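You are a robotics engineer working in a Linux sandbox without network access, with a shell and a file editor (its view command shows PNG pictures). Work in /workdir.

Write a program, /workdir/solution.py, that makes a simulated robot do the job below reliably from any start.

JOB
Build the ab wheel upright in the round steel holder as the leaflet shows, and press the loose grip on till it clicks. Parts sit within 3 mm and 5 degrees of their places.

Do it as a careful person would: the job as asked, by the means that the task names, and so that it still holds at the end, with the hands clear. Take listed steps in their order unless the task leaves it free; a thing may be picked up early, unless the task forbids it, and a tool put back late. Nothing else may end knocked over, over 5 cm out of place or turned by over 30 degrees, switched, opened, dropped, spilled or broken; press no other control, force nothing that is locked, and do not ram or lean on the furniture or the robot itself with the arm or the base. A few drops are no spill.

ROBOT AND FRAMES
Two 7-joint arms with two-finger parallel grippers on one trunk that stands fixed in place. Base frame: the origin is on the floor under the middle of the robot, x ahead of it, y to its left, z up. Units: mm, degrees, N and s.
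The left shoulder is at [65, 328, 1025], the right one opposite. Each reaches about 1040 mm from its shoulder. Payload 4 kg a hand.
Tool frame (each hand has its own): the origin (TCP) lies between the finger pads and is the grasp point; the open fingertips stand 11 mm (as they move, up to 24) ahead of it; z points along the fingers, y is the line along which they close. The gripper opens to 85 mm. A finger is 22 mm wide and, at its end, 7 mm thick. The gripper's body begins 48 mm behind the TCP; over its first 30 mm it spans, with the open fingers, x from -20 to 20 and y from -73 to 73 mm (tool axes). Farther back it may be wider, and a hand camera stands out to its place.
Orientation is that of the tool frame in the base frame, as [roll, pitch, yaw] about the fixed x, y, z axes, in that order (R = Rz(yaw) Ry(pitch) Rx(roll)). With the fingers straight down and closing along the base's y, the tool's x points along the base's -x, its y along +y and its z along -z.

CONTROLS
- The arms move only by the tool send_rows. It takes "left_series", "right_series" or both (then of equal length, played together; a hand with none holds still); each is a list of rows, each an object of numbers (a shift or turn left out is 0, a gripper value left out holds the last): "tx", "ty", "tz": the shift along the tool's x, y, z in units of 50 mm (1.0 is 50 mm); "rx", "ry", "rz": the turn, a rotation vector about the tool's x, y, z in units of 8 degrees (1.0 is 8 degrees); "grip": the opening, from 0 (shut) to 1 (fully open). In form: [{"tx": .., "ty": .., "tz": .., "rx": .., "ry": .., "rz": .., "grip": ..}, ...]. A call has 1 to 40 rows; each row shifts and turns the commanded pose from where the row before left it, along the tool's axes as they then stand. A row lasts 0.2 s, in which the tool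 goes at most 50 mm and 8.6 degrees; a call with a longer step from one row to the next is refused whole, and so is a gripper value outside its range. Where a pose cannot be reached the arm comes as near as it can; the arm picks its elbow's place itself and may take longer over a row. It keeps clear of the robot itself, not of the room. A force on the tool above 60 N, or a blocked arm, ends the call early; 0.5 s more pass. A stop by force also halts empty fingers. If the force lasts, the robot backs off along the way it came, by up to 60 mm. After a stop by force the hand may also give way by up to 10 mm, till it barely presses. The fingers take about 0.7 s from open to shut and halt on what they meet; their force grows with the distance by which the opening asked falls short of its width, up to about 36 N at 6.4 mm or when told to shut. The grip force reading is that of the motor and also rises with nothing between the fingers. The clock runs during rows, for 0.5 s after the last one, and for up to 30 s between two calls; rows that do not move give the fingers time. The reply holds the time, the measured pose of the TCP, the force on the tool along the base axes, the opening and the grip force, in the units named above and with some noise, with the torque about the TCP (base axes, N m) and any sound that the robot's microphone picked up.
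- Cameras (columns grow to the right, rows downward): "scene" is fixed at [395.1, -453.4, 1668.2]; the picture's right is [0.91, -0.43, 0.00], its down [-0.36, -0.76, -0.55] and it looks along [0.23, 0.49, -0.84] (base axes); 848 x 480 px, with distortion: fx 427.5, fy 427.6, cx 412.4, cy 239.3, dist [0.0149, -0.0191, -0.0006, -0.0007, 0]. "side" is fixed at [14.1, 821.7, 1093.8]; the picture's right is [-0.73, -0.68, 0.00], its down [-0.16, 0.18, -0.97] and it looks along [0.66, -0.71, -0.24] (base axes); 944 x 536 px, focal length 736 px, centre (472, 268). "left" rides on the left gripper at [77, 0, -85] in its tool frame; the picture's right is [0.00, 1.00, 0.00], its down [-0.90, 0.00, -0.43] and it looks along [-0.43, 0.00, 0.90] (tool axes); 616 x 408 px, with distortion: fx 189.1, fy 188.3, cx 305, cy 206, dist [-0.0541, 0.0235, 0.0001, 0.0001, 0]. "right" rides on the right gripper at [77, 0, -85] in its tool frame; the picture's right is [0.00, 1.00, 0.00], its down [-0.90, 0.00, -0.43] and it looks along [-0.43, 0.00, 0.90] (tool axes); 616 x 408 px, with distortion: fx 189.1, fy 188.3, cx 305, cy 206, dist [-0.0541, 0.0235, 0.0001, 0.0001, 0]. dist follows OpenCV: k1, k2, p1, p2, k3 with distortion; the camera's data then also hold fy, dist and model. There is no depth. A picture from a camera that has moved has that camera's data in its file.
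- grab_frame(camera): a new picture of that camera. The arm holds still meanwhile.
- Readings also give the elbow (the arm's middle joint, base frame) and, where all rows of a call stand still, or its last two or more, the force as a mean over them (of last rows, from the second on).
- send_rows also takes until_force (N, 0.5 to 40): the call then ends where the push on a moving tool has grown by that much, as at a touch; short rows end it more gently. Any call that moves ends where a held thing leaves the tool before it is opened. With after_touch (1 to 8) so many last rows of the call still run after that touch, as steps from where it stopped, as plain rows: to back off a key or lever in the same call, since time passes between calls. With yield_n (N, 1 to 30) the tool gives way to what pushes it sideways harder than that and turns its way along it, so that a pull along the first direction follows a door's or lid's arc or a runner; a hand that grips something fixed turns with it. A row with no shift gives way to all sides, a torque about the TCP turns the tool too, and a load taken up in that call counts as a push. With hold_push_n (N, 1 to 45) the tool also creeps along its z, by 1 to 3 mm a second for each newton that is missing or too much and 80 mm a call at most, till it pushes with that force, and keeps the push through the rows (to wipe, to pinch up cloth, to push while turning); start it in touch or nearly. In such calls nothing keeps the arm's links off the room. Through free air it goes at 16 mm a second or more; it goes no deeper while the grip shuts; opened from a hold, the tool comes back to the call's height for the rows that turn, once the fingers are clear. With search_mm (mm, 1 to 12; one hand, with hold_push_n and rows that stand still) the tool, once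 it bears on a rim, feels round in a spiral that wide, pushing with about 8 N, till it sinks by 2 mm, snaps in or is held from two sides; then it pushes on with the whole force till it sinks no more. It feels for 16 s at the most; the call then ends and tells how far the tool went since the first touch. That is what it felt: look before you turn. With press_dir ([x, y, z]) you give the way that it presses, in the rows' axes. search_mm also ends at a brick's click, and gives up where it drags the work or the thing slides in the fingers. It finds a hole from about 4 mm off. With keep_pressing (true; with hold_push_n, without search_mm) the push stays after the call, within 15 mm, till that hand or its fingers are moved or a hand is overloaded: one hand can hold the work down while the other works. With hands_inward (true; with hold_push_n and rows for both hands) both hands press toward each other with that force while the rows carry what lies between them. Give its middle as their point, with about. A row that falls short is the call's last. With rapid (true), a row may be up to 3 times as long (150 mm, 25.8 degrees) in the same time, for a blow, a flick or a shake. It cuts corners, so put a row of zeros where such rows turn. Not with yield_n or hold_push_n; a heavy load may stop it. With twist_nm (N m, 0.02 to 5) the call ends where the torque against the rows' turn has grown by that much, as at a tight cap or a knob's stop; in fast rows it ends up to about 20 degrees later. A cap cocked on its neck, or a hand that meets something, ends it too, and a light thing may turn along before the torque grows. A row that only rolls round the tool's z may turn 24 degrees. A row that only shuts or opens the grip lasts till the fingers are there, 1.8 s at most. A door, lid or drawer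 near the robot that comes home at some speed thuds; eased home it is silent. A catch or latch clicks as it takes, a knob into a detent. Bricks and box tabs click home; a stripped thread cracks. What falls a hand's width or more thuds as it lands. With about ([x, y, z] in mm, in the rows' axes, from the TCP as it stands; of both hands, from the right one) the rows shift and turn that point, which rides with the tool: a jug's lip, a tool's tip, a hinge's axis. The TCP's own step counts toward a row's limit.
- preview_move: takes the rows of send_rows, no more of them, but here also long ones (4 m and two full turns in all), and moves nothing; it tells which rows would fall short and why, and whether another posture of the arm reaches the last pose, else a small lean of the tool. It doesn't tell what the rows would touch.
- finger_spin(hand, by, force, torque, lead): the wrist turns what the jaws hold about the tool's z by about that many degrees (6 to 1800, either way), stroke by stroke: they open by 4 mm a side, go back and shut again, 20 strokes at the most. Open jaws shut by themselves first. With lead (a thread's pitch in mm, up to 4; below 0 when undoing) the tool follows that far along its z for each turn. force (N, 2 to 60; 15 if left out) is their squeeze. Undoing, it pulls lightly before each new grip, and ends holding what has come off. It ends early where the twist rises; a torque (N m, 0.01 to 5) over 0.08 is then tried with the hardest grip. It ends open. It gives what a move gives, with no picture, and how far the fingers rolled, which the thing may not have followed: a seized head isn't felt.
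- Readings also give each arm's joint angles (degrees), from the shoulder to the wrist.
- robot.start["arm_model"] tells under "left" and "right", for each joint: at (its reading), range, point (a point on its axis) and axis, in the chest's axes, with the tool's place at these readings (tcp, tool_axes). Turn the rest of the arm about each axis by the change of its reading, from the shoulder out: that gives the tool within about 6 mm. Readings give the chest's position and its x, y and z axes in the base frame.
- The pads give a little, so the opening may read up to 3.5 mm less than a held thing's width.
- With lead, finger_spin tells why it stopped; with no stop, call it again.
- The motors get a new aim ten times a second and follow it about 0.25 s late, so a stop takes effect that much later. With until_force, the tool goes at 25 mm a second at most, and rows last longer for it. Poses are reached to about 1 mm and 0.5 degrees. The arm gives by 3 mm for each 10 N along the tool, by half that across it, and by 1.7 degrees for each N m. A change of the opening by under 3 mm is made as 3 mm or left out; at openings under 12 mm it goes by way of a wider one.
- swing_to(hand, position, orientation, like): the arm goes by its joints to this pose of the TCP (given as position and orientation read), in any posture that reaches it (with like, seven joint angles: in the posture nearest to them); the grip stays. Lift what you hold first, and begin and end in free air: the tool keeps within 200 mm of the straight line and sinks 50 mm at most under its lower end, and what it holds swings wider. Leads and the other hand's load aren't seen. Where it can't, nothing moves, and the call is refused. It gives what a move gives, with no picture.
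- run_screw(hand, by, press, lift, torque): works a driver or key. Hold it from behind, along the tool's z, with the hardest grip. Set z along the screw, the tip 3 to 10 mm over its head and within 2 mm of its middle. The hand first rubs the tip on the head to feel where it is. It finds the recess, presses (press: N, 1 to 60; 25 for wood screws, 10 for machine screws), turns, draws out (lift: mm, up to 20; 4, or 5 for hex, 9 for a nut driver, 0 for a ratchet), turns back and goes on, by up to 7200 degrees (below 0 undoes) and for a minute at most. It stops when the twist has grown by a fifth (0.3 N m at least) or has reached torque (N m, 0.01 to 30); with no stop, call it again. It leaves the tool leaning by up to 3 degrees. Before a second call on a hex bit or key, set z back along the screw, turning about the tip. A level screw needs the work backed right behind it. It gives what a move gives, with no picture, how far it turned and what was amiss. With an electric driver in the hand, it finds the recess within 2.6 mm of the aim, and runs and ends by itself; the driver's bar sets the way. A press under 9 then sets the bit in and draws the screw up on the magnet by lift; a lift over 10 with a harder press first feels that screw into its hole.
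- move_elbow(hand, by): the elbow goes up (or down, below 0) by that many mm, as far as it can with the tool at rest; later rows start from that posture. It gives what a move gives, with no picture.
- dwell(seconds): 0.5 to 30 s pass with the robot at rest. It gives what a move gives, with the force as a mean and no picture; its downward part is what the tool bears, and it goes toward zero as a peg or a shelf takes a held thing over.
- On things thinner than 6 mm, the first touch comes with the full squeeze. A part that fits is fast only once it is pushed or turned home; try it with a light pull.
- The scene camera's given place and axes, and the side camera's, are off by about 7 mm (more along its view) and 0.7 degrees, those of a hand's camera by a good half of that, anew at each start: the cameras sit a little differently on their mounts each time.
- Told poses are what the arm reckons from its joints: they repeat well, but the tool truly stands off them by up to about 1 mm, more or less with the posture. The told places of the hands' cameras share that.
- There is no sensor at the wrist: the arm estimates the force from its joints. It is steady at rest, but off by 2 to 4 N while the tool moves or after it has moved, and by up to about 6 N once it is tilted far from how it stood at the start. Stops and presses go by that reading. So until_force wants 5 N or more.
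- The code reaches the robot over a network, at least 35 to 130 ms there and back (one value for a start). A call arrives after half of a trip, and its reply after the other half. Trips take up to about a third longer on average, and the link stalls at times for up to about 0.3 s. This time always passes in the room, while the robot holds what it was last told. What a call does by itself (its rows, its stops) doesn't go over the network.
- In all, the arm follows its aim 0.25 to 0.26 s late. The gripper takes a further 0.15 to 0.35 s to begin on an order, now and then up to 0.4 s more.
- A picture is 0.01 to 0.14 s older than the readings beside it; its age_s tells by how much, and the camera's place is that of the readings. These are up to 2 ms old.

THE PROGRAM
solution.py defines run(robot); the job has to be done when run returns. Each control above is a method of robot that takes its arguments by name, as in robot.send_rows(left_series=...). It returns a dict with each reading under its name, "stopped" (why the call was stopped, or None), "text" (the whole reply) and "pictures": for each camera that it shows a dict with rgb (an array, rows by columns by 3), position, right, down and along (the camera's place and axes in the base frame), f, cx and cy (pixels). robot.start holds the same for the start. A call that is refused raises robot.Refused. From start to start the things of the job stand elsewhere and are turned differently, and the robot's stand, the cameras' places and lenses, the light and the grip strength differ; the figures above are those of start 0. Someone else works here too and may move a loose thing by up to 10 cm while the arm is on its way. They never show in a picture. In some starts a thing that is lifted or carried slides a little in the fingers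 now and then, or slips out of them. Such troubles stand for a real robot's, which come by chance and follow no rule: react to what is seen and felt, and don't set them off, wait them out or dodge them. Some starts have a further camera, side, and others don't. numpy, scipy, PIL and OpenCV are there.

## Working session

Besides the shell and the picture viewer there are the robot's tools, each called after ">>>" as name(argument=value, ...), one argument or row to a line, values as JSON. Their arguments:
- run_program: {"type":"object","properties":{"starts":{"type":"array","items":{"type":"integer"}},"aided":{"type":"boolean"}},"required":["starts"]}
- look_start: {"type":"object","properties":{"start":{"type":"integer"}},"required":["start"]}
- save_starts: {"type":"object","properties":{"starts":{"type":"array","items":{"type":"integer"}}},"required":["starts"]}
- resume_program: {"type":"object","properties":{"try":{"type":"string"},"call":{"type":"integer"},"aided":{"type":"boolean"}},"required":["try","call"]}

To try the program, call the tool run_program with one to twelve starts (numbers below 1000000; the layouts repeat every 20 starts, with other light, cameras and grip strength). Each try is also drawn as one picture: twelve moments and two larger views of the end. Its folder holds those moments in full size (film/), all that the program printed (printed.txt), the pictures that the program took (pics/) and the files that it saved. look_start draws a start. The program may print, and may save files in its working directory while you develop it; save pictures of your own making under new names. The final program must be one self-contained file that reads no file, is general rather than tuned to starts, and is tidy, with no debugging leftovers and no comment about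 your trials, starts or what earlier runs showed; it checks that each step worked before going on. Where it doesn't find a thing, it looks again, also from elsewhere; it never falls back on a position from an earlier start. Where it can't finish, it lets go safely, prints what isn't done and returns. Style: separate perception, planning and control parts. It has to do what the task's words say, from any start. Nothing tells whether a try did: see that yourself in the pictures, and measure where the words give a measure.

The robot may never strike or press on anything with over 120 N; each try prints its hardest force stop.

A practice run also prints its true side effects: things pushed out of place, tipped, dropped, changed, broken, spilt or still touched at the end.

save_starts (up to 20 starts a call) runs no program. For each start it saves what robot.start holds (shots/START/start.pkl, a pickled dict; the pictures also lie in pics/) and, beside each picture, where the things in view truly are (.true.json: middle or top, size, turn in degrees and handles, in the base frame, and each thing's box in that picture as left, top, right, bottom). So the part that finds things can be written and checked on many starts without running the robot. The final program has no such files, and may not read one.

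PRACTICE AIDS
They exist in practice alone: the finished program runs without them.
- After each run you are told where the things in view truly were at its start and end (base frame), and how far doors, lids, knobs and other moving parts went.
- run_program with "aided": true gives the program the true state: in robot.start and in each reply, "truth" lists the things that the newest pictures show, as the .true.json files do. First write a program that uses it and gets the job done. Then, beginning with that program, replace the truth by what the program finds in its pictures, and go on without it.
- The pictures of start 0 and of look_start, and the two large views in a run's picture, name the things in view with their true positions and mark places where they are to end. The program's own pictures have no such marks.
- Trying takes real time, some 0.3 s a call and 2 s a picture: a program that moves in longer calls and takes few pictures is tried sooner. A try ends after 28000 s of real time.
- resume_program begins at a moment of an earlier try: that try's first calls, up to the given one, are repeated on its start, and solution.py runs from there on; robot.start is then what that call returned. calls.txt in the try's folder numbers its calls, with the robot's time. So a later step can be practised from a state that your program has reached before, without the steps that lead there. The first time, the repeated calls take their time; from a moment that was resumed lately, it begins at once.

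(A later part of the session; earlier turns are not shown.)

View /workdir/v/leaf18.png

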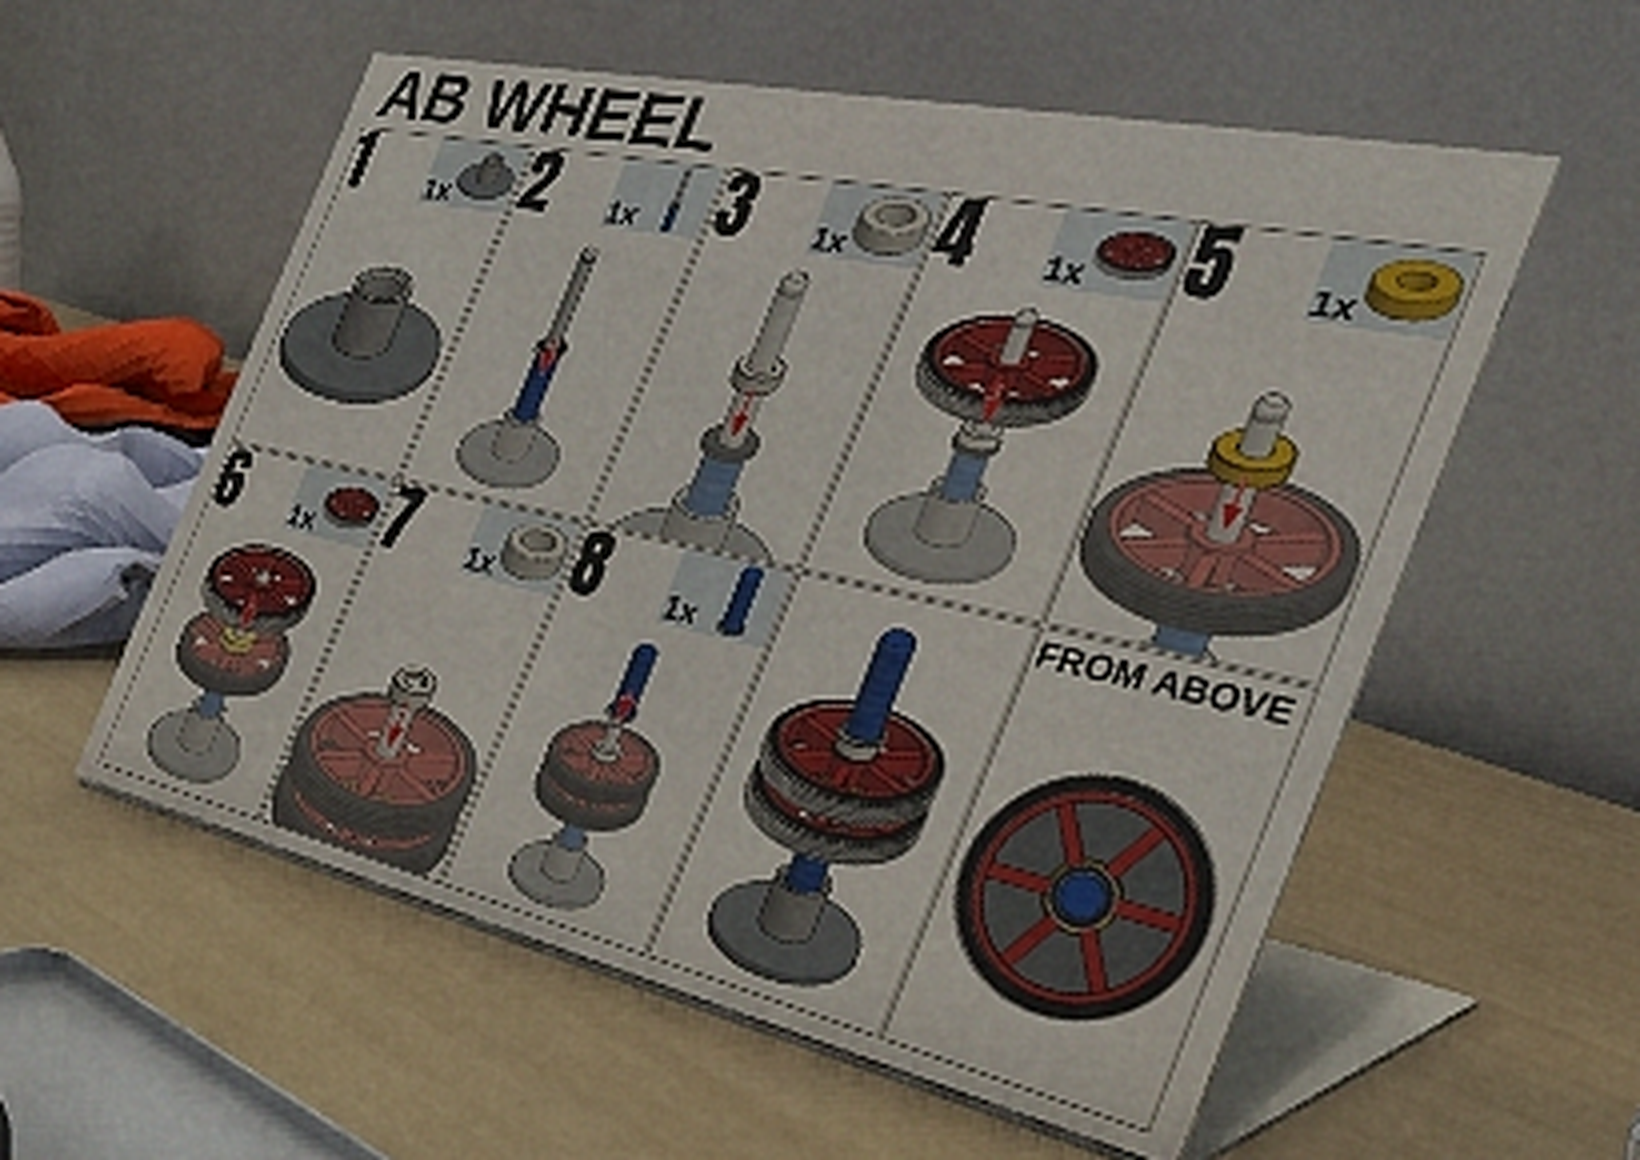

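```bash
cd /workdir; mkdir -p dev; cat > dev/lib0.py <<'E'
import numpy as np, pickle, time
from scipy.spatial.transform import Rotation as Rot

def pose(r, h):
    return np.array(r[h+'_position'],float), Rot.from_euler('xyz', r[h+'_orientation'], degrees=True).as_matrix()
def rot(axis, deg):
    a=np.array(axis,float); return Rot.from_rotvec(a/np.linalg.norm(a)*np.radians(deg)).as_matrix()
DOWN=np.diag([-1.,1,-1])
def down(yaw=0,tilt=0):
    return rot([0,0,1],yaw)@DOWN@rot([0,1,0],tilt)
def rows_to(p0,R0,p1,R1,step=40,turn=8,grip=None):
    rv=Rot.from_matrix(R0.T@R1).as_rotvec()
    n=max(1,int(np.ceil(max(np.linalg.norm(p1-p0)/step,np.degrees(np.linalg.norm(rv))/turn))))
    rows=[];R=R0
    for i in range(n):
        d=R.T@(p1-p0)/n/50; w=np.degrees(rv)/n/8
        row=dict(tx=d[0],ty=d[1],tz=d[2],rx=w[0],ry=w[1],rz=w[2])
        row={k:float(v) for k,v in row.items()}
        if grip is not None: row['grip']=grip
        rows.append(row); R=R@Rot.from_rotvec(rv/n).as_matrix()
    return rows
class Bot:
    def __init__(s,robot):
        s.r=robot; s.last=robot.start; s.log=[]
    def pose(s,h): return pose(s.last,h)
    def call(s,name,**kw):
        t=time.time(); r=getattr(s.r,name)(**kw)
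        if 'left_position' in r: s.last=r
        return r
    def move(s,h,p,R=None,step=40,turn=8,grip=None,**kw):
        p0,R0=s.pose(h); R=R0 if R is None else R
        rows=rows_to(p0,R0,np.array(p,float),R,step,turn,grip)
        for i in range(0,len(rows),40):
            r=s.call('send_rows',**{h+'_series':rows[i:i+40]},**kw)
            if r['stopped']: break
        return r
    def grip(s,h,g):
        return s.call('send_rows',**{h+'_series':[dict(grip=g)]})
    def snap(s,cam,tag=''):
        r=s.call('grab_frame',camera=cam)
        s.log.append(dict(tag=tag,cam=cam,pic=r['pictures'][cam],r={k:v for k,v in r.items() if k!='pictures'}))
        return r['pictures'][cam]
    def save(s,name='log.pkl'):
        pickle.dump(s.log,open(name,'wb'))
    def show(s,h,tag=''):
        r=s.last
        print(tag,'t',r['t'],h,r[h+'_position'],r[h+'_orientation'],'F',r[h+'_contact_force'],'T',r[h+'_torque'],'w',r[h+'_width'],'gf',r[h+'_grasp_force'],'stop',r['stopped'])
def things(r,name):
    tr=r['truth']; tr=tr['things'] if isinstance(tr,dict) else tr
    return sorted([t for t in tr if t['name']==name],key=lambda t:-t['centre'][1])
E
cat > dev/e1.py <<'E'
def look_from(b,h,target,dist,yaw,tilt,tag):
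    R=down(yaw,tilt)
    along=R@np.array([-0.43,0,0.903])
    cam=np.array(target,float)-along*dist
    p=cam-R@np.array([77,0,-85.])
    r=b.move(h,p,R); b.show(h,tag); b.snap(h,tag)
def run(robot):
    b=Bot(robot)
    print(type(robot.start['truth']), str(robot.start['truth'])[:600])
    print([a for a in dir(robot) if not a.startswith('_')])
    st=robot.start
    t=time.time()
    r=b.move('right',[450,-250,1050],down()); print(time.time()-t, list(r), list(r.get('pictures',{})));print(r['text'])
    t=time.time()
    r=robot.grab_frame(camera='right'); print(time.time()-t, list(r), list(r['pictures']));print(r['text'])
    r=robot.preview_move(right_series=[dict(tx=-30)]); print(r)
    r=robot.preview_move(right_series=[dict(tx=-1)]); print(r)
    H=things(st,'steel axle holder')[0]['centre']
    W=things(st,'spoked wheel'); C=things(st,'collar'); S=things(st,'spacer')[0]; G=things(st,'loose foam grip')[0]; A=things(st,'ab wheel axle')[0]
    look_from(b,'right',W[1]['centre'],190,0,0,'wheel')
    look_from(b,'right',W[1]['centre'],190,0,25,'wheel_t')
    look_from(b,'right',W[1]['centre'],190,0,-25,'wheel_t2')
    b.move('right',[450,-250,1050],down())
    look_from(b,'right',G['centre'],200,0,0,'grip')
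    look_from(b,'right',G['centre'],200,0,-25,'grip_t')
    b.move('right',[450,-250,1050],down())
    look_from(b,'left',A['centre'],190,0,0,'axle')
    look_from(b,'left',S['centre'],150,0,0,'spacer')
    b.move('left',[H[0],H[1]+100,1000],down())
    look_from(b,'left',np.add(H,[0,0,30]),140,0,0,'holder')
    look_from(b,'left',np.add(H,[0,0,30]),140,0,25,'holder_t')
    look_from(b,'left',np.add(H,[0,0,30]),160,0,-25,'holder_t2')
    b.save()
E
cat dev/lib0.py dev/e1.py > solution.py
```

```text
(no output)
```

>>> run_program(
  starts=[0],
  aided=true,
)

```text
start 0: the program ran to its end; ended at 25 s after 27 calls; force stops 0; side effects: none; picture: runs/002_start0/film.png
truly, at the start (base frame, mm): steel axle holder middle [584.0, 102.0, 791.0], turned -100.0 degrees; ab wheel axle middle [652.0, 384.0, 789.0], turned 0.0 degrees; collar middle [565.0, 481.0, 771.0], turned -90.0 degrees; spoked wheel middle [527.0, 345.0, 777.0], turned -90.0 degrees; spacer middle [485.0, 479.0, 771.0], turned -90.0 degrees; spoked wheel middle [533.0, -116.0, 777.0], turned -90.0 degrees; collar middle [571.0, -253.0, 771.0], turned -90.0 degrees; loose foam grip middle [491.0, -253.0, 814.0], turned -90.0 degrees; left ab wheel parts tray middle [565.0, 385.0, 774.0], turned -90.0 degrees; right ab wheel parts tray middle [571.0, -161.0, 772.0], turned -90.0 degrees
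truly, at the end (base frame, mm): steel axle holder middle [584.0, 102.0, 791.0], turned -100.0 degrees; ab wheel axle middle [652.0, 384.0, 789.0], turned 0.0 degrees; collar middle [565.0, 481.0, 771.0], turned -90.0 degrees; spoked wheel middle [527.0, 345.0, 777.0], turned -90.0 degrees; spacer middle [485.0, 479.0, 771.0], turned -90.0 degrees; spoked wheel middle [533.0, -116.0, 777.0], turned -90.0 degrees; collar middle [571.0, -253.0, 771.0], turned -90.0 degrees; loose foam grip middle [491.0, -253.0, 814.0], turned -90.0 degrees; right ab wheel parts tray middle [571.0, -161.0, 772.0], turned -90.0 degrees; left ab wheel parts tray middle [565.0, 385.0, 774.0], turned -90.0 degrees; ab wheel leaflet middle [917.0, 56.0, 893.0], turned -74.0 degrees; table box left latch middle [787.0, -477.0, 879.0], turned to 148.0 degrees (shut 0.0, open 150.0)
truly, parts that move: table box left latch turns from 0 (shut) to 150 (open) degrees: 148 at the start, 148 to 148 on the way, 148 at the end
': [156.0, 156.0, 26.0], 'yaw': -90.0, 'tilt': 0, 'foot_top_z': [764.0, 790.0]}, {'name': 'spacer', 'centre': [485.0, 479.0, 771.0], 'size': [48.0, 46.0, 14.0], 'yaw': -90.0, 'tilt': 0, 'foot_top_z': [764.0, 778.0]}, {'name': 'spoked wheel', 'centre': [533.0, -116.0, 777.0], 'size': [156.0, 156.0, 26.0], 'yaw': -90.0, 'tilt': 0, 'foot_top_z': [764.0, 790.0]}, {'name': 'collar', 'centre': [571.0, -253.0, 771.0], 'size': [36.0, 34.0, 14.0], 'yaw': -90.0, 'tilt': 0, 'foot_top_z': [764.0, 778.0]}, {'name': 'loose foam grip', 'centre': [491.0, -253.0, 814.0], 'size': [42.0, 40.0, 101.0], 'yaw': -90.0, 'tilt': 0, 'foot_top_z': [764.0, 865.0]}, {'name': 'right ab wheel parts tray', 'centre': [571.0, -161.0, 772.0], 'size': [280.0, 250.0, 24.0], 'yaw': -90.0, 'tilt': 0, 'foot_top_z':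 [760.0, 784.0]}, {'name': 'left ab wheel parts tray', 'centre': [565.0, 385.0, 774.0], 'size': [280.0, 250.0, 28.0], 'yaw': -90.0, 'tilt': 0, 'foot_top_z': [760.0, 788.0]}, {'name': 'table box left latch', 'centre': [787.0, -477.0, 879.0], 'handles': [[787.0, -478.0, 871.0]], 'moves': 'turns', 'axis': [-1.0, -0.02, 0.0], 'pivot': [787.0, -484.0, 898.0], 'now': 148.0, 'shut_open': [0.0, 150.0]}], 'pictures': {}}
wheel t 4.0 right [528.7, -115.7, 863.4] [-179.9, -0.1, 180.0] F [1.3, -0.1, 0.2] T [-0.08, 0.27, 0.01] w 85.2 gf 0.1 stop None
wheel_t t 5.4 right [566.1, -116.2, 858.0] [-179.9, -24.6, -179.9] F [0.1, 1.8, 0.9] T [-0.18, -0.05, 0.15] w 85.2 gf 0.1 stop None
wheel_t2 t 7.5 right [491.8, -116.2, 853.7] [179.8, 24.7, 179.9] F [0.9, -0.9, 0.7] T [0.04, 0.33, -0.17] w 85.2 gf 0.1 stop None
grip t 10.8 right [482.3, -252.6, 909.2] [-179.9, -0.2, 179.8] F [2.2, -0.5, 0.7] T [0.06, 0.29, -0.09] w 85.2 gf 0.0 stop None
grip_t t 12.3 right [442.5, -253.5, 897.2] [179.9, 25.2, 179.9] F [0.8, -0.5, 0.6] T [-0.02, 0.29, -0.07] w 85.2 gf 0.0 stop None
axle t 16.4 left [647.3, 383.4, 874.7] [-179.9, 0.0, -179.9] F [-0.4, -0.2, -2.0] T [0.06, -0.01, -0.12] w 85.2 gf 0.1 stop None
spacer t 18.0 left [497.5, 479.8, 822.5] [-179.9, 0.4, 180.0] F [0.5, -0.5, -1.1] T [0.2, 0.07, -0.03] w 85.2 gf 0.1 stop None
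holder t 21.9 left [600.2, 100.5, 862.3] [179.8, -0.2, 179.7] F [-0.1, -0.2, -0.9] T [-0.01, 0.07, -0.01] w 85.2 gf 0.1 stop None
holder_t t 23.2 left [607.6, 103.7, 858.6] [-179.4, -9.9, -179.9] F [1.2, -0.6, -0.4] T [0.12, 0.14, -0.05] w 85.2 gf 0.0 stop None
holder_t2 t 24.8 left [566.0, 102.1, 878.8] [179.9, 25.4, -179.9] F [0.2, 0.4, -2.0] T [0.04, -0.15, -0.25] w 85.2 gf 0.1 stop None
```

```bash
cd /workdir; ls runs/002_start0 runs/002_start0/*/ | head -70; cut -c1-700 runs/002_start0/printed.txt | head -70; cat runs/002_start0/calls.txt | cut -c1-200 | head
```

```text
runs/002_start0:
calls.txt
film
film.png
log.pkl
pics
printed.txt
solution.py

runs/002_start0/film/:
00_0s.png
01_0s.png
02_5s.png
03_5s.png
04_11s.png
05_11s.png
06_16s.png
07_16s.png
08_22s.png
09_22s.png
10_25s.png
11_25s.png

runs/002_start0/pics/:
000_left.json
000_left.png
000_right.json
000_right.png
000_scene.json
000_scene.png
000_side.json
000_side.png
002_right.json
002_right.png
006_right.json
006_right.png
009_right.json
009_right.png
011_right.json
011_right.png
015_right.json
015_right.png
017_right.json
017_right.png
021_left.json
021_left.png
023_left.json
023_left.png
027_left.json
027_left.png
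029_left.json
029_left.png
031_left.json
031_left.png
<class 'list'> [{'name': 'steel axle holder', 'centre': [584.0, 102.0, 791.0], 'size': [132.0, 132.0, 62.0], 'yaw': -100.0, 'tilt': 0, 'foot_top_z': [760.0, 822.0]}, {'name': 'ab wheel axle', 'centre': [652.0, 384.0, 789.0], 'size': [42.0, 42.0, 243.0], 'yaw': 0.0, 'tilt': 90, 'foot_top_z': [768.0, 811.0]}, {'name': 'collar', 'centre': [565.0, 481.0, 771.0], 'size': [36.0, 34.0, 14.0], 'yaw': -90.0, 'tilt': 0, 'foot_top_z': [764.0, 778.0]}, {'name': 'spoked wheel', 'centre': [527.0, 345.0, 777.0], 'size': [156.0, 156.0, 26.0], 'yaw': -90.0, 'tilt': 0, 'foot_top_z': [764.0, 790.0]}, {'name': 'spacer', 'centre
['Refused', 'start']
2.7698752880096436 ['stopped', 'text', 't', 'left_position', 'left_orientation', 'left_contact_force', 'left_torque', 'left_width', 'left_grasp_force', 'left_joint angles', 'left_elbow', 'right_position', 'right_orientation', 'right_contact_force', 'right_torque', 'right_width', 'right_grasp_force', 'right_joint angles', 'right_elbow', "right joints allow a turn about the tool's z of", 'chest position', 'chest axes', 'truth', 'pictures'] []
t: 1.9
left_position: [442.7, 385.1, 1089.2]
left_orientation: [-179.9, 0.1, 180.0]
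left_contact_force: [0.3, 0.5, -0.1]
left_torque: [-0.06, 0.0, 0.01]
left_width: 85.2
left_grasp_force: 0.1
left_joint angles: [117.0, -41.8, 77.1, 88.8, 41.2, 99.4, 144.1]
left_elbow: [194.0, 571.0, 1343.0]
right_position: [449.5, -249.8, 1050.1]
right_orientation: [179.9, -0.1, 179.9]
right_contact_force: [0.2, 2.0, -1.0]
right_torque: [-0.15, 0.12, 0.0]
right_width: 85.2
right_grasp_force: 0.0
right_joint angles: [13.0, 12.7, 2.1, 91.2, -0.6, 76.1, 169.1]
right_elbow: [150.8, -314.1, 1435.0]
right joints allow a turn about the tool's z of: [360.0, -10.0]
chest position: [0.1, 0.1, 1025.0]
chest axes: [[1.0, -0.0001, 0.0], [0.0001, 1.0, 0.0], [0.0, 0.0, 1.0]]
1.8095440864562988 ['stopped', 'text', 'taken', 'truth', 'pictures'] ['right']
taken
{'stopped': None, 'text': 'right hand would fall short: row 1 (row 1: joint 7 at its end (1 is at the shoulder); short by 1242.0 mm and 0.0 degrees; no clear posture reaches the last pose from here)', 'right hand would fall short': 'row 1 (row 1: joint 7 at its end (1 is at the shoulder); short by 1242.0 mm and 0.0 degrees; no clear posture reaches the last pose from here)', 'truth': [{'name': 'steel axle holder', 'centre': [584.0, 102.0, 791.0], 'size': [132.0, 132.0, 62.0], 'yaw': -100.0, 'tilt': 0, 'foot_top_z': [760.0, 822.0]}, {'name': 'ab wheel axle', 'centre': [652.0, 384.0, 789.0], 'size': [42.0, 42.0, 243.0], 'yaw': 0.0, 'tilt': 90, 'foot_top_z': [768.0, 811.0]}, {'name': 'collar', 
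{'stopped': None, 'text': 'every row is in reach', 'every row is in reach': '', 'truth': [{'name': 'steel axle holder', 'centre': [584.0, 102.0, 791.0], 'size': [132.0, 132.0, 62.0], 'yaw': -100.0, 'tilt': 0, 'foot_top_z': [760.0, 822.0]}, {'name': 'ab wheel axle', 'centre': [652.0, 384.0, 789.0], 'size': [42.0, 42.0, 243.0], 'yaw': 0.0, 'tilt': 90, 'foot_top_z': [768.0, 811.0]}, {'name': 'collar', 'centre': [565.0, 481.0, 771.0], 'size': [36.0, 34.0, 14.0], 'yaw': -90.0, 'tilt': 0, 'foot_top_z': [764.0, 778.0]}, {'name': 'spoked wheel', 'centre': [527.0, 345.0, 777.0], 'size': [156.0, 156.0, 26.0], 'yaw': -90.0, 'tilt': 0, 'foot_top_z': [764.0, 790.0]}, {'name': 'spacer', 'centre': [485.0, 
wheel t 4.0 right [528.7, -115.7, 863.4] [-179.9, -0.1, 180.0] F [1.3, -0.1, 0.2] T [-0.08, 0.27, 0.01] w 85.2 gf 0.1 stop None
wheel_t t 5.4 right [566.1, -116.2, 858.0] [-179.9, -24.6, -179.9] F [0.1, 1.8, 0.9] T [-0.18, -0.05, 0.15] w 85.2 gf 0.1 stop None
wheel_t2 t 7.5 right [491.8, -116.2, 853.7] [179.8, 24.7, 179.9] F [0.9, -0.9, 0.7] T [0.04, 0.33, -0.17] w 85.2 gf 0.1 stop None
grip t 10.8 right [482.3, -252.6, 909.2] [-179.9, -0.2, 179.8] F [2.2, -0.5, 0.7] T [0.06, 0.29, -0.09] w 85.2 gf 0.0 stop None
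grip_t t 12.3 right [442.5, -253.5, 897.2] [179.9, 25.2, 179.9] F [0.8, -0.5, 0.6] T [-0.02, 0.29, -0.07] w 85.2 gf 0.0 stop None
axle t 16.4 left [647.3, 383.4, 874.7] [-179.9, 0.0, -179.9] F [-0.4, -0.2, -2.0] T [0.06, -0.01, -0.12] w 85.2 gf 0.1 stop None
spacer t 18.0 left [497.5, 479.8, 822.5] [-179.9, 0.4, 180.0] F [0.5, -0.5, -1.1] T [0.2, 0.07, -0.03] w 85.2 gf 0.1 stop None
holder t 21.9 left [600.2, 100.5, 862.3] [179.8, -0.2, 179.7] F [-0.1, -0.2, -0.9] T [-0.01, 0.07, -0.01] w 85.2 gf 0.1 stop None
holder_t t 23.2 left [607.6, 103.7, 858.6] [-179.4, -9.9, -179.9] F [1.2, -0.6, -0.4] T [0.12, 0.14, -0.05] w 85.2 gf 0.0 stop None
holder_t2 t 24.8 left [566.0, 102.1, 878.8] [179.9, 25.4, -179.9] F [0.2, 0.4, -2.0] T [0.04, -0.15, -0.25] w 85.2 gf 0.1 stop None
1 1.9 s send_rows
2 2.0 s grab_frame
3 2.0 s preview_move
4 2.1 s preview_move
5 4.0 s send_rows
6 4.0 s grab_frame
7 5.4 s send_rows
8 5.5 s grab_frame
9 7.5 s send_rows
10 7.6 s grab_frame
```

```bash
cd /workdir; cat > dev/mont.py <<'E'
import sys,numpy as np
from PIL import Image
def mont(ims,cols,out,scale=1):
    ims=[np.asarray(i) for i in ims]
    h=max(i.shape[0] for i in ims); w=max(i.shape[1] for i in ims)
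    rows=-(-len(ims)//cols); M=np.zeros((rows*h,cols*w,3),np.uint8)
    for k,i in enumerate(ims):
        M[k//cols*h:k//cols*h+i.shape[0],k%cols*w:k%cols*w+i.shape[1]]=i[...,:3]
    im=Image.fromarray(M)
    if scale!=1: im=im.resize((int(M.shape[1]*scale),int(M.shape[0]*scale)),Image.LANCZOS)
    im.save(out)
if __name__=='__main__':
    mont([Image.open(f).convert('RGB') for f in sys.argv[4:]],int(sys.argv[2]),sys.argv[1],float(sys.argv[3]))
E
cd runs/002_start0/pics; python3 ../../../dev/mont.py /workdir/v/m.png 3 1 006_right.png 009_right.png 011_right.png 015_right.png 017_right.png 021_left.png 023_left.png 027_left.png 031_left.png
```

```text
(no output)
```

View /workdir/v/m.png

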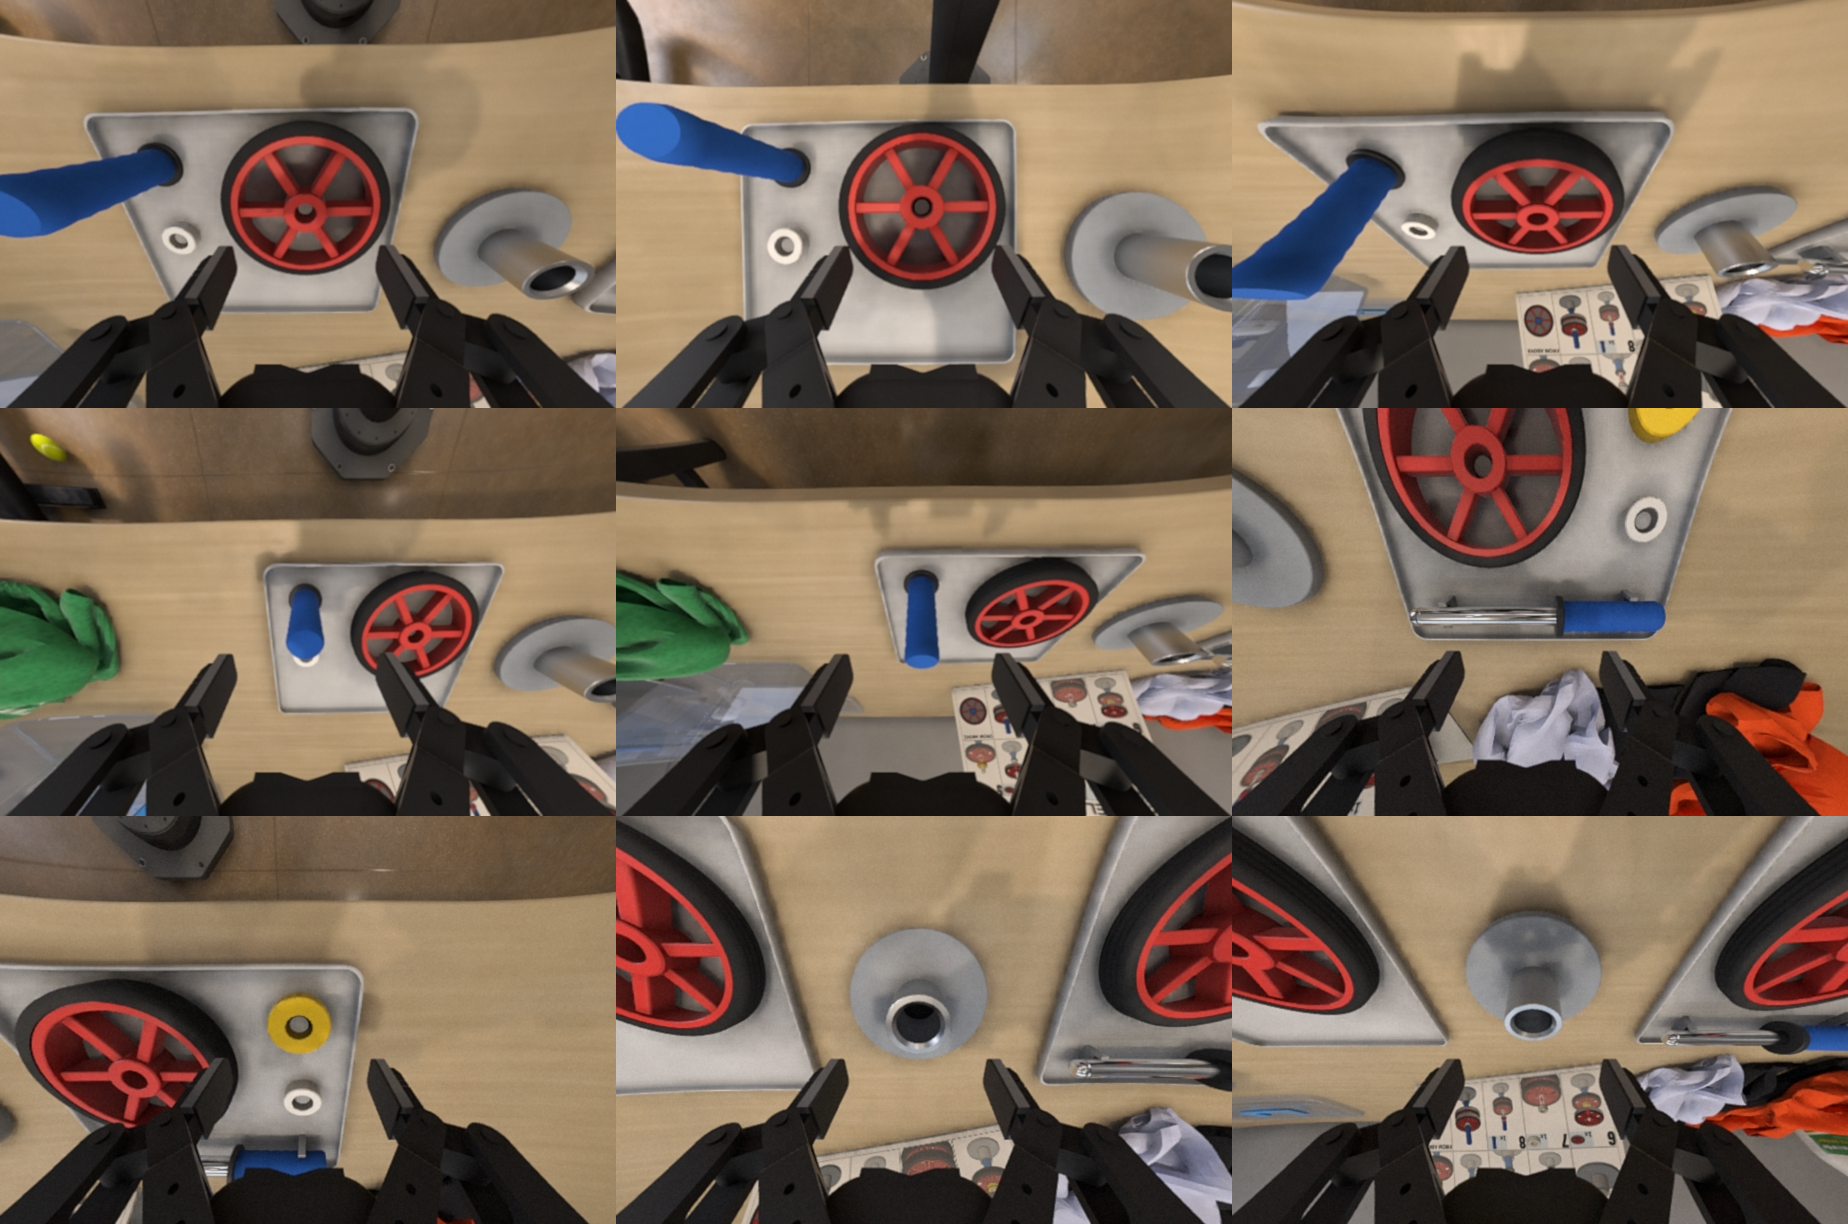

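```bash
cd /workdir; cat > dev/cam0.py <<'E'
import numpy as np, cv2, pickle
from PIL import Image, ImageDraw
def proj(pic,P):
    P=np.asarray(P,float); d=P-np.array(pic['position'])
    z=d@np.array(pic['along']); x=d@np.array(pic['right'])/z; y=d@np.array(pic['down'])/z
    k=pic.get('dist',np.zeros(5)); r2=x*x+y*y; g=1+k[0]*r2+k[1]*r2**2+k[4]*r2**3
    xd=x*g+2*k[2]*x*y+k[3]*(r2+2*x*x); yd=y*g+k[2]*(r2+2*y*y)+2*k[3]*x*y
    return np.stack([pic['f']*xd+pic['cx'],pic.get('fy',pic['f'])*yd+pic['cy']],-1)
def rect(pic,c,u=(0,1,0),v=(1,0,0),half=(90,90),res=0.25,grid=10):
    a=np.arange(-half[0],half[0],res); b=np.arange(-half[1],half[1],res)
    A,B=np.meshgrid(a,b); P=np.array(c,float)+A[...,None]*np.array(u)+B[...,None]*np.array(v)
    uv=proj(pic,P).astype(np.float32)
    im=cv2.remap(pic['rgb'],uv[...,0],uv[...,1],cv2.INTER_CUBIC)
    if grid:
        for gx in np.arange(-(half[0]//grid)*grid,half[0],grid):
            for gy in np.arange(-(half[1]//grid)*grid,half[1],grid):
                cv2.circle(im,(int((gx+half[0])/res),int((gy+half[1])/res)),2 if (gx==0 and gy==0) else 1,(0,255,0),-1)
    return im
E
python3 -c "
import sys; sys.path.insert(0,'dev')
from cam0 import *; from mont import mont
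L={e['tag']:e['pic'] for e in pickle.load(open('runs/002_start0/log.pkl','rb'))}
a=rect(L['wheel_t'],[533,-116,790],half=(85,85),res=0.25)
b=rect(L['holder'],[584,102,822],half=(42.5,42.5),res=0.125)
c=rect(L['axle'],[652,384,789],half=(136,34),res=0.2)
d=rect(L['spacer'],[525,480,778],u=(1,0,0),v=(0,1,0),half=(85,30),res=0.125)
Image.fromarray(np.vstack([np.hstack([a,b]),c,d])).save('v/m.png')
"
```

```text
(no output)
```

View /workdir/v/m.png

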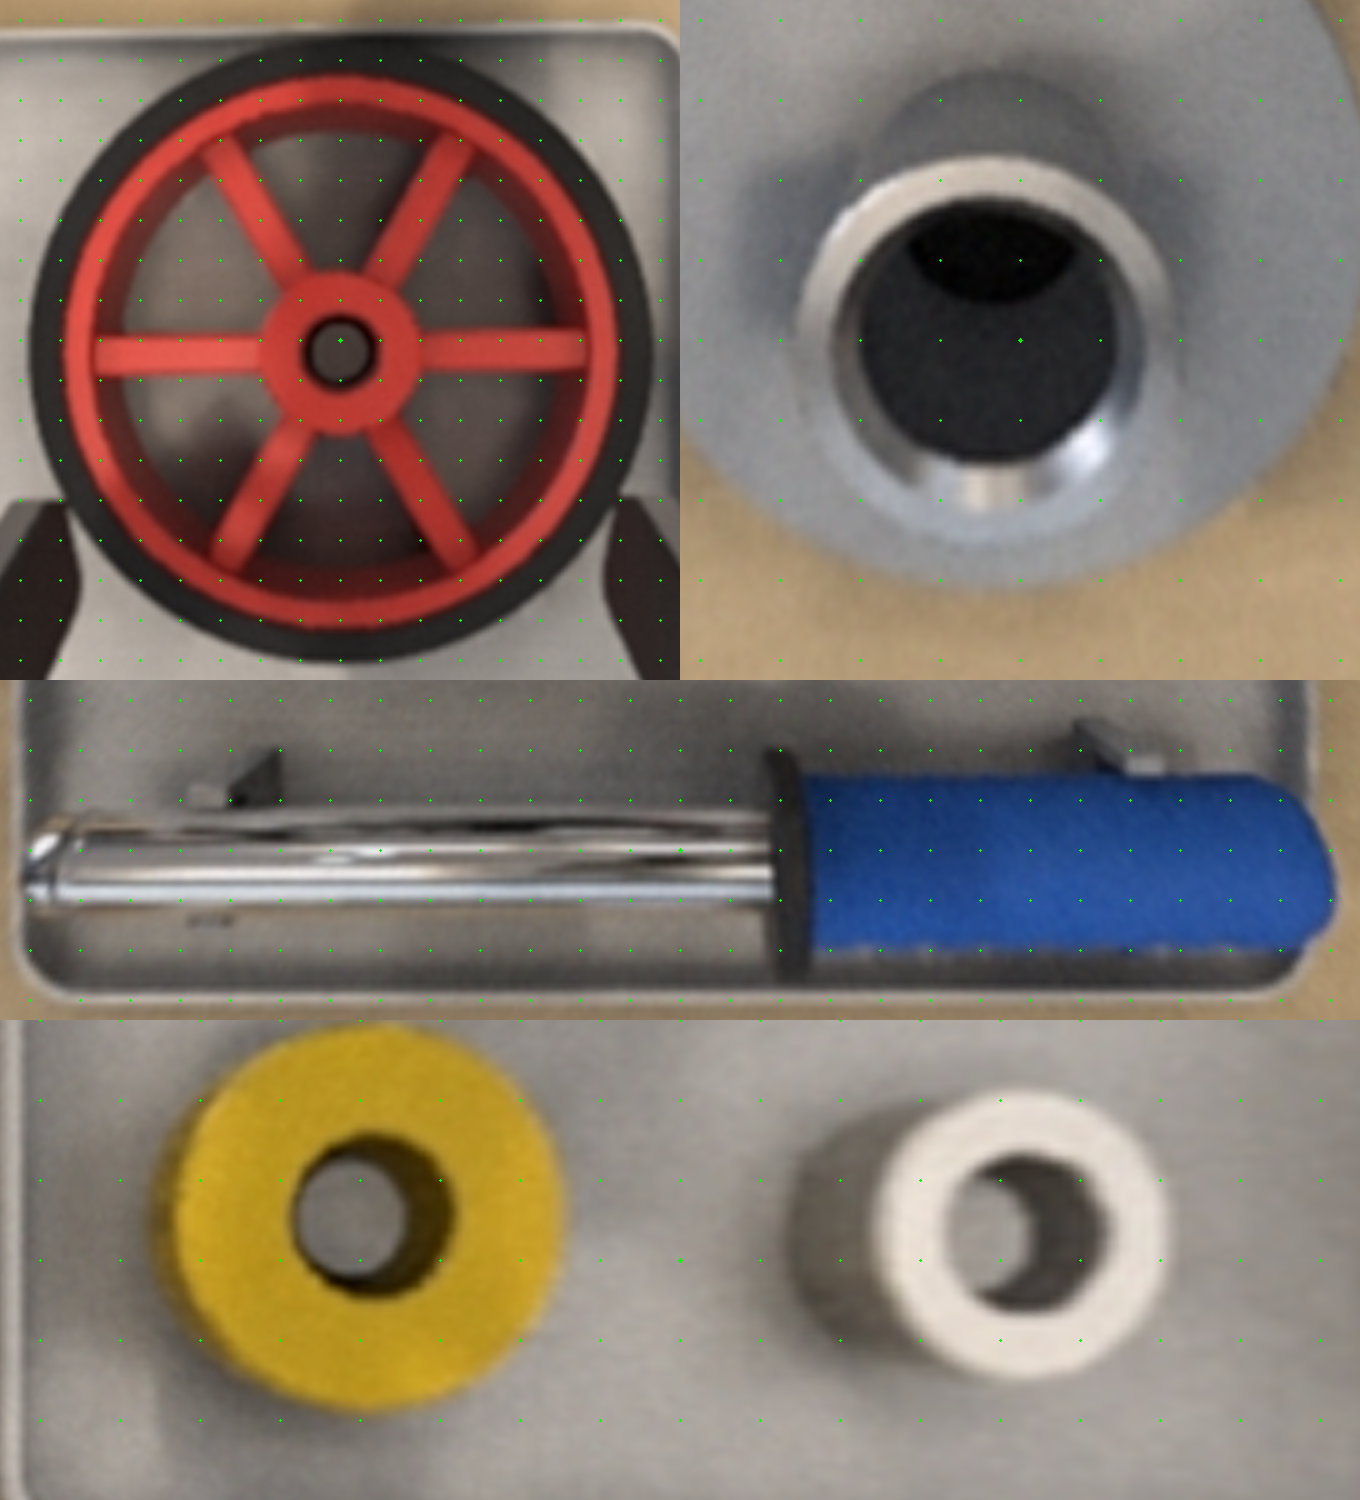

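```bash
cd /workdir; python3 - <<'E'
import re
s=open('dev/lib0.py').read()
s=s.replace("r={k:v for k,v in r.items() if k!='pictures'}))","r={k:v for k,v in s.last.items() if k!='pictures'},truth=r.get('truth')))")
s+='''
def eul(R): return [float(a) for a in Rot.from_matrix(R).as_euler('xyz',degrees=True)]
def tool(heading,theta):
    """fingers lean theta from straight down toward heading; camera on the upper side"""
    return rot([0,0,1],heading+180)@DOWN@rot([0,1,0],theta)
class Kin:
    def __init__(s,start,h):
        m=start['arm_model'][h]; s.q0=np.array(m['at']); s.rng=np.array(m['range'])
        C=np.array(start['chest axes']).T; c=np.array(start['chest position'])
        s.pt=np.array(m['point'])@C.T+c; a=np.array(m['axis'])@C.T; s.ax=a/np.linalg.norm(a,axis=1)[:,None]
        s.p=C@np.array(m['tcp'])+c; s.R=Rot.from_matrix(C@np.array(m['tool_axes']).T).as_matrix()
    def fk(s,q):
        Rs=Rot.from_rotvec(s.ax*np.radians(q-s.q0)[:,None]).as_matrix()
        R=np.eye(3);t=np.zeros(3);P=[];A=[]
        for i in range(7):
            P.append(R@s.pt[i]+t);A.append(R@s.ax[i])
            t=t+R@(s.pt[i]-Rs[i]@s.pt[i]);R=R@Rs[i]
        return R@s.p+t,R@s.R,np.array(P),np.array(A)
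    def ik(s,p,R,q,it=60,rest=None):
        q=np.array(q,float); lo,hi=s.rng[:,0]+1,s.rng[:,1]-1
        for k in range(it):
            pp,RR,P,A=s.fk(q)
            e=np.r_[p-pp,300*Rot.from_matrix(R@RR.T).as_rotvec()]
            J=np.vstack([np.cross(A,pp-P).T,300*A.T])*np.pi/180
            Ji=J.T@np.linalg.inv(J@J.T+0.05*np.eye(6))
            u=(q-s.rng.mean(1))/(np.diff(s.rng)[:,0]/2)
            g=-20*u**5 if rest is None else 0.2*(rest-q)
            dq=Ji@e+(np.eye(7)-Ji@J)@g*(k<it-8)
            dq*=min(1,15/np.abs(dq).max()); q=np.clip(q+dq,lo,hi)
        return q,np.linalg.norm(e),np.min(np.minimum(q-s.rng[:,0],s.rng[:,1]-q))
'''
open('dev/lib0.py','w').write(s)
E
cat > /tmp/k.py <<'E'
import sys; sys.path.insert(0,'/workdir/dev')
from lib0 import *
np.set_printoptions(precision=0,suppress=True)
for s in range(0,20,2):
    st=pickle.load(open(f'/workdir/shots/{s}/start.pkl','rb')); print(s,st['left_joint angles'],st['right_joint angles'])
st=pickle.load(open('/workdir/shots/0/start.pkl','rb'))
print(tool(0,30).round(2))
for h,sg in(('left',1),('right',-1)):
    K=Kin(st,h); print(K.fk(K.q0)[:2])
    sh=np.array([65,328*sg])
    for p in ([424,-35,1080],[657,-13,1080],[614,-115,1080],[584,102,1080],[424,-35,880],[657,-13,880],[335,329*sg,775],[615,430*sg,775]):
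        p=np.array(p,float); hd=np.degrees(np.arctan2(*(p[:2]-sh)[::-1]))
        for th in (0,30,60,90):
            q0=np.array([-hd*sg,20,0,90,0,60,-20.])
            if h=='left': q0=np.array([-hd,20,0,90,0,60,0.])
            q,e,m=K.ik(p,tool(hd,th),q0)
            print(h,p,round(hd),th,q,round(e,1),round(m))
E
python3 /tmp/k.py
```

```text
0 [117.0, -41.8, 77.1, 88.8, 41.2, 99.4, 144.1] [40.2, 18.6, -4.8, 86.2, 1.6, 75.2, 134.8]
2 [0.5, 13.8, -30.1, 81.2, 7.0, 86.7, 149.9] [-12.5, 29.4, -48.9, 77.2, 21.9, 83.1, 144.7]
4 [22.3, 23.5, 38.9, 84.2, -14.8, 77.5, -162.5] [1.9, 34.0, -39.1, 72.0, 20.8, 80.9, 140.7]
6 [137.5, -48.9, 85.0, 88.0, 48.9, 95.0, 130.8] [6.6, 19.7, -32.7, 73.4, 10.5, 89.9, 142.2]
8 [137.8, -47.3, 75.7, 85.3, 47.2, 103.7, 125.8] [-25.2, 30.1, -59.3, 86.9, 26.2, 77.9, 143.7]
10 [-7.4, 15.4, -39.9, 85.9, 10.0, 82.3, 147.2] [1.9, 16.4, -32.3, 78.6, 8.7, 87.4, 146.3]
12 [-3.4, 18.4, -20.9, 80.2, 6.5, 82.6, 162.7] [-31.6, 33.3, -69.2, 88.6, 31.4, 79.9, 139.9]
14 [-0.1, 5.9, -18.1, 90.2, 1.8, 84.2, 162.0] [20.6, 24.3, -19.4, 78.9, 8.0, 78.1, 140.0]
16 [-9.3, 19.0, -26.7, 87.1, 8.7, 75.9, 161.8] [10.8, 23.2, -30.2, 80.7, 11.7, 79.2, 138.8]
18 [-19.4, 28.2, -49.8, 87.5, 22.0, 74.6, 146.9] [-7.8, 18.2, -45.4, 81.3, 12.9, 85.8, 142.8]
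[[ 1. -0.  0.]
 [-0. -1. -0.]
 [ 0.  0. -1.]]
(array([ 443.,  385., 1089.]), array([[-1., -0.,  0.],
       [-0.,  1., -0.],
       [-0., -0., -1.]]))
left [ 424.  -35. 1080.] -45 0 [45. 29.  0. 62. -0. 89.  0.] 0.0 28
left [ 424.  -35. 1080.] -45 30 [44.  8. -1. 99. -0. 43.  1.] 0.0 46
left [ 424.  -35. 1080.] -45 60 [ 38.   2.  -6. 130.   2. -12.  -1.] 0.0 15
left [ 424.  -35. 1080.] -45 90 [ 31.  30. -18. 144.  -1. -89.   9.] 59.9 1
left [ 657.  -13. 1080.] -30 0 [ 25.  71.  26.   3. -32. 116. -10.] 179.5 1
left [ 657.  -13. 1080.] -30 30 [30. 32.  0. 65. -0. 54.  0.] 0.0 63
left [ 657.  -13. 1080.] -30 60 [ 29.  23.  -1. 102.  -0.  -5.   1.] 0.0 43
left [ 657.  -13. 1080.] -30 90 [ 28.  36.  -2. 119.   0. -65.   1.] 0.0 26
left [ 614. -115. 1080.] -39 0 [ 34.  76.  20.   3. -26. 116. -12.] 240.3 1
left [ 614. -115. 1080.] -39 30 [39. 35.  0. 59. -1. 56.  1.] 0.0 57
left [ 614. -115. 1080.] -39 60 [38. 25. -1. 98. -0. -3.  1.] 0.0 47
left [ 614. -115. 1080.] -39 90 [ 37.  38.  -1. 115.   0. -63.   1.] 0.0 30
left [ 584.  102. 1080.] -24 0 [24. 38.  0. 46. -0. 96.  0.] 0.0 21
left [ 584.  102. 1080.] -24 30 [23. 16. -0. 90. -0. 45.  0.] 0.0 55
left [ 584.  102. 1080.] -24 60 [ 21.   9.  -2. 122.  -1. -11.   1.] 0.0 23
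left [ 584.  102. 1080.] -24 90 [ 16.  30.  -9. 140.  -1. -80.   5.] 0.0 5
left [424. -35. 880.] -45 0 [45. 37.  0. 86. -0. 57.  0.] 0.0 59
left [424. -35. 880.] -45 30 [ 44.  25.  -1. 120.   0.   5.   0.] 0.0 25
left [424. -35. 880.] -45 60 [ 37.  41. -10. 144.  -3. -64.   8.] 0.0 1
left [424. -35. 880.] -45 90 [  -2.  104.  -53.  142.   36. -103.   80.] 0.0 3
left [657. -13. 880.] -30 0 [30. 63.  2. 32. -2. 85.  1.] 0.0 30
left [657. -13. 880.] -30 30 [30. 42.  0. 85. -0. 23.  1.] 0.0 60
left [657. -13. 880.] -30 60 [ 29.  45.  -1. 112.   0. -37.   0.] 0.0 33
left [657. -13. 880.] -30 90 [ 30.  66.   0. 115.   0. -91.  -0.] 0.0 26
left [335. 329. 775.] 0 0 [ -1.  29.  -2. 138.   4.  13.  -4.] 0.0 7
left [335. 329. 775.] 0 30 [-11.  30. -14. 144.  -9. -50.   8.] 294.1 1
left [335. 329. 775.] 0 60 [  73.  125.    5.  144.  -72. -116. -127.] 253.3 1
left [335. 329. 775.] 0 90 [113. 125.  -9. 143. -96. -73. -93.] 28.2 1
left [615. 430. 775.] 11 0 [-10.  51.   1.  80.  -1.  49.   0.] 0.0 65
left [615. 430. 775.] 11 30 [-10.  43.   0. 114.   0.  -7.  -0.] 0.0 31
left [615. 430. 775.] 11 60 [-12.  60.  -2. 133.  -1. -73.   2.] 0.0 12
left [615. 430. 775.] 11 90 [  29.  100.   38.  125.  -37. -102.  -57.] 0.0 15
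(array([ 375.,  -27., 1034.]), array([[-1.,  0., -0.],
       [ 0.,  1., -0.],
       [ 0., -0., -1.]]))
right [ 424.  -35. 1080.] 39 0 [37. 22. -3. 73.  1. 85. -1.] 0.0 32
right [ 424.  -35. 1080.] 39 30 [ 36.   2.  -3. 106.  -0.  42.   1.] 0.0 39
right [ 424.  -35. 1080.] 39 60 [ 18.  -4. -19. 136.  14. -12. -14.] 0.0 9
right [ 424.  -35. 1080.] 39 90 [ 13.  32. -35. 144.  -4. -98.  17.] 142.7 1
right [ 657.  -13. 1080.] 28 0 [ 24.  69.  25.   3. -29. 116.  -7.] 138.7 1
right [ 657.  -13. 1080.] 28 30 [26. 30. -4. 68.  3. 52. -2.] 0.0 65
right [ 657.  -13. 1080.] 28 60 [ 30.  21.   3. 104.  12.  -6. -13.] 0.0 41
right [ 657.  -13. 1080.] 28 90 [ 51.  38.  33. 122.   4. -67. -21.] 0.0 23
right [ 614. -115. 1080.] 21 0 [ 21.  43.  -1.  37.   1. 100.  -0.] 0.0 17
right [ 614. -115. 1080.] 21 30 [18. 19. -4. 85.  2. 46. -1.] 0.0 60
right [ 614. -115. 1080.] 21 60 [ 30.  12.  11. 119.  14. -10. -15.] 0.0 26
right [ 614. -115. 1080.] 21 90 [ 43.  33.  30. 137.   4. -78. -17.] 0.0 8
right [ 584.  102. 1080.] 40 0 [ 35.  69.  26.   3. -31. 116.  -8.] 149.6 1
right [ 584.  102. 1080.] 40 30 [37. 30. -4. 67.  3. 53. -1.] 0.0 64
right [ 584.  102. 1080.] 40 60 [ 41.  21.   2. 104.  12.  -5. -12.] 0.0 41
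right [ 584.  102. 1080.] 40 90 [ 61.  38.  31. 122.   4. -67. -20.] 0.0 23
right [424. -35. 880.] 39 0 [36. 32. -4. 96.  2. 52. -2.] 0.0 49
right [424. -35. 880.] 39 30 [ 38.  21.  -1. 128.   8.   1.  -7.] 0.0 17
right [424. -35. 880.] 39 60 [ 40.  40.   2. 144.   2. -74.  -1.] 97.1 1
right [424. -35. 880.] 39 90 [  92.  112.   54.  144.  -42. -105.  -94.] 60.7 1
right [657. -13. 880.] 28 0 [28. 60. -1. 38.  1. 82. -0.] 0.0 35
right [657. -13. 880.] 28 30 [26. 41. -3. 88.  6. 22. -4.] 0.0 57
right [657. -13. 880.] 28 60 [ 37.  44.  14. 115.   8. -39. -14.] 0.0 30
right [657. -13. 880.] 28 90 [ 52.  72.  33. 118. -11. -90. -31.] 0.0 27
right [ 335. -329.  775.] 0 0 [ -3.  30.  -4. 138.   8.  13.  -8.] 0.0 7
right [ 335. -329.  775.] 0 30 [ -2.  28.  -3. 144.  -2. -48.   1.] 298.7 1
right [ 335. -329.  775.] 0 60 [  95.  125.   13.  144.  -54. -112. -139.] 362.9 1
right [ 335. -329.  775.] 0 90 [124. 125.  -8. 143. -96. -60. -91.] 19.2 1
right [ 615. -430.  775.] -11 0 [-12.  51.  -3.  80.   3.  49.  -2.] 0.0 65
right [ 615. -430.  775.] -11 30 [ -9.  43.   2. 114.   9.  -7.  -9.] 0.0 31
right [ 615. -430.  775.] -11 60 [ -2.  60.  10. 133.   2. -72. -10.] 0.0 12
right [ 615. -430.  775.] -11 90 [ 36. 106.  45. 125. -41. -94. -66.] 0.0 20
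```

```bash
cd /workdir; cat >> dev/lib0.py <<'E'
def canon(h,p):
    sg=1 if h=='left' else -1
    hd=np.degrees(np.arctan2(p[1]-328*sg,p[0]-65))
    return np.array([-hd*sg,20,0,90,0,60,0.])
def swing(b,h,p,R,q0=None):
    K=Kin(b.r.start,h); p=np.array(p,float)
    q,e,m=K.ik(p,R,canon(h,p) if q0 is None else q0)
    r=b.call('swing_to',hand=h,position=[float(a) for a in p],orientation=eul(R),like=[float(a) for a in q])
    print('swing',h,q.round(),round(e,1),round(m),'->',r[h+'_joint angles'],r['t'],r['stopped'],r[h+'_position'],r[h+'_orientation'])
    return r
E
cat > dev/e2.py <<'E'
def run(robot):
    b=Bot(robot)
    r=swing(b,'right',[450,-250,1050],tool(30,0)); print(r['text'])
    swing(b,'left',[500,150,1000],tool(0,0))
    swing(b,'right',[500,-10,1000],tool(90,115))
    b.snap('right','side_open')
    b.grip('left',0.42); b.show('left'); b.snap('right','side_36'); b.snap('left','self36')
    b.move('left',[500,150,1000],tool(-90,0)); b.show('left')
    b.snap('right','front_36')
    b.grip('left',0.19); b.show('left'); b.snap('right','front_16'); b.snap('left','self16')
    b.move('left',[500,150,1000],tool(90,0)); b.show('left')
    b.snap('right','back_16')
    b.grip('left',0.0); b.show('left'); b.snap('right','back_0'); b.snap('left','self0')
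    b.grip('left',0.7); b.show('left'); b.snap('right','back_60')
    b.grip('left',1); b.show('left'); b.snap('right','back_85')
    b.snap('side','sideview'); b.snap('scene','sceneview')
    b.save()
E
cat dev/lib0.py dev/e2.py > solution.py
```

```text
(no output)
```

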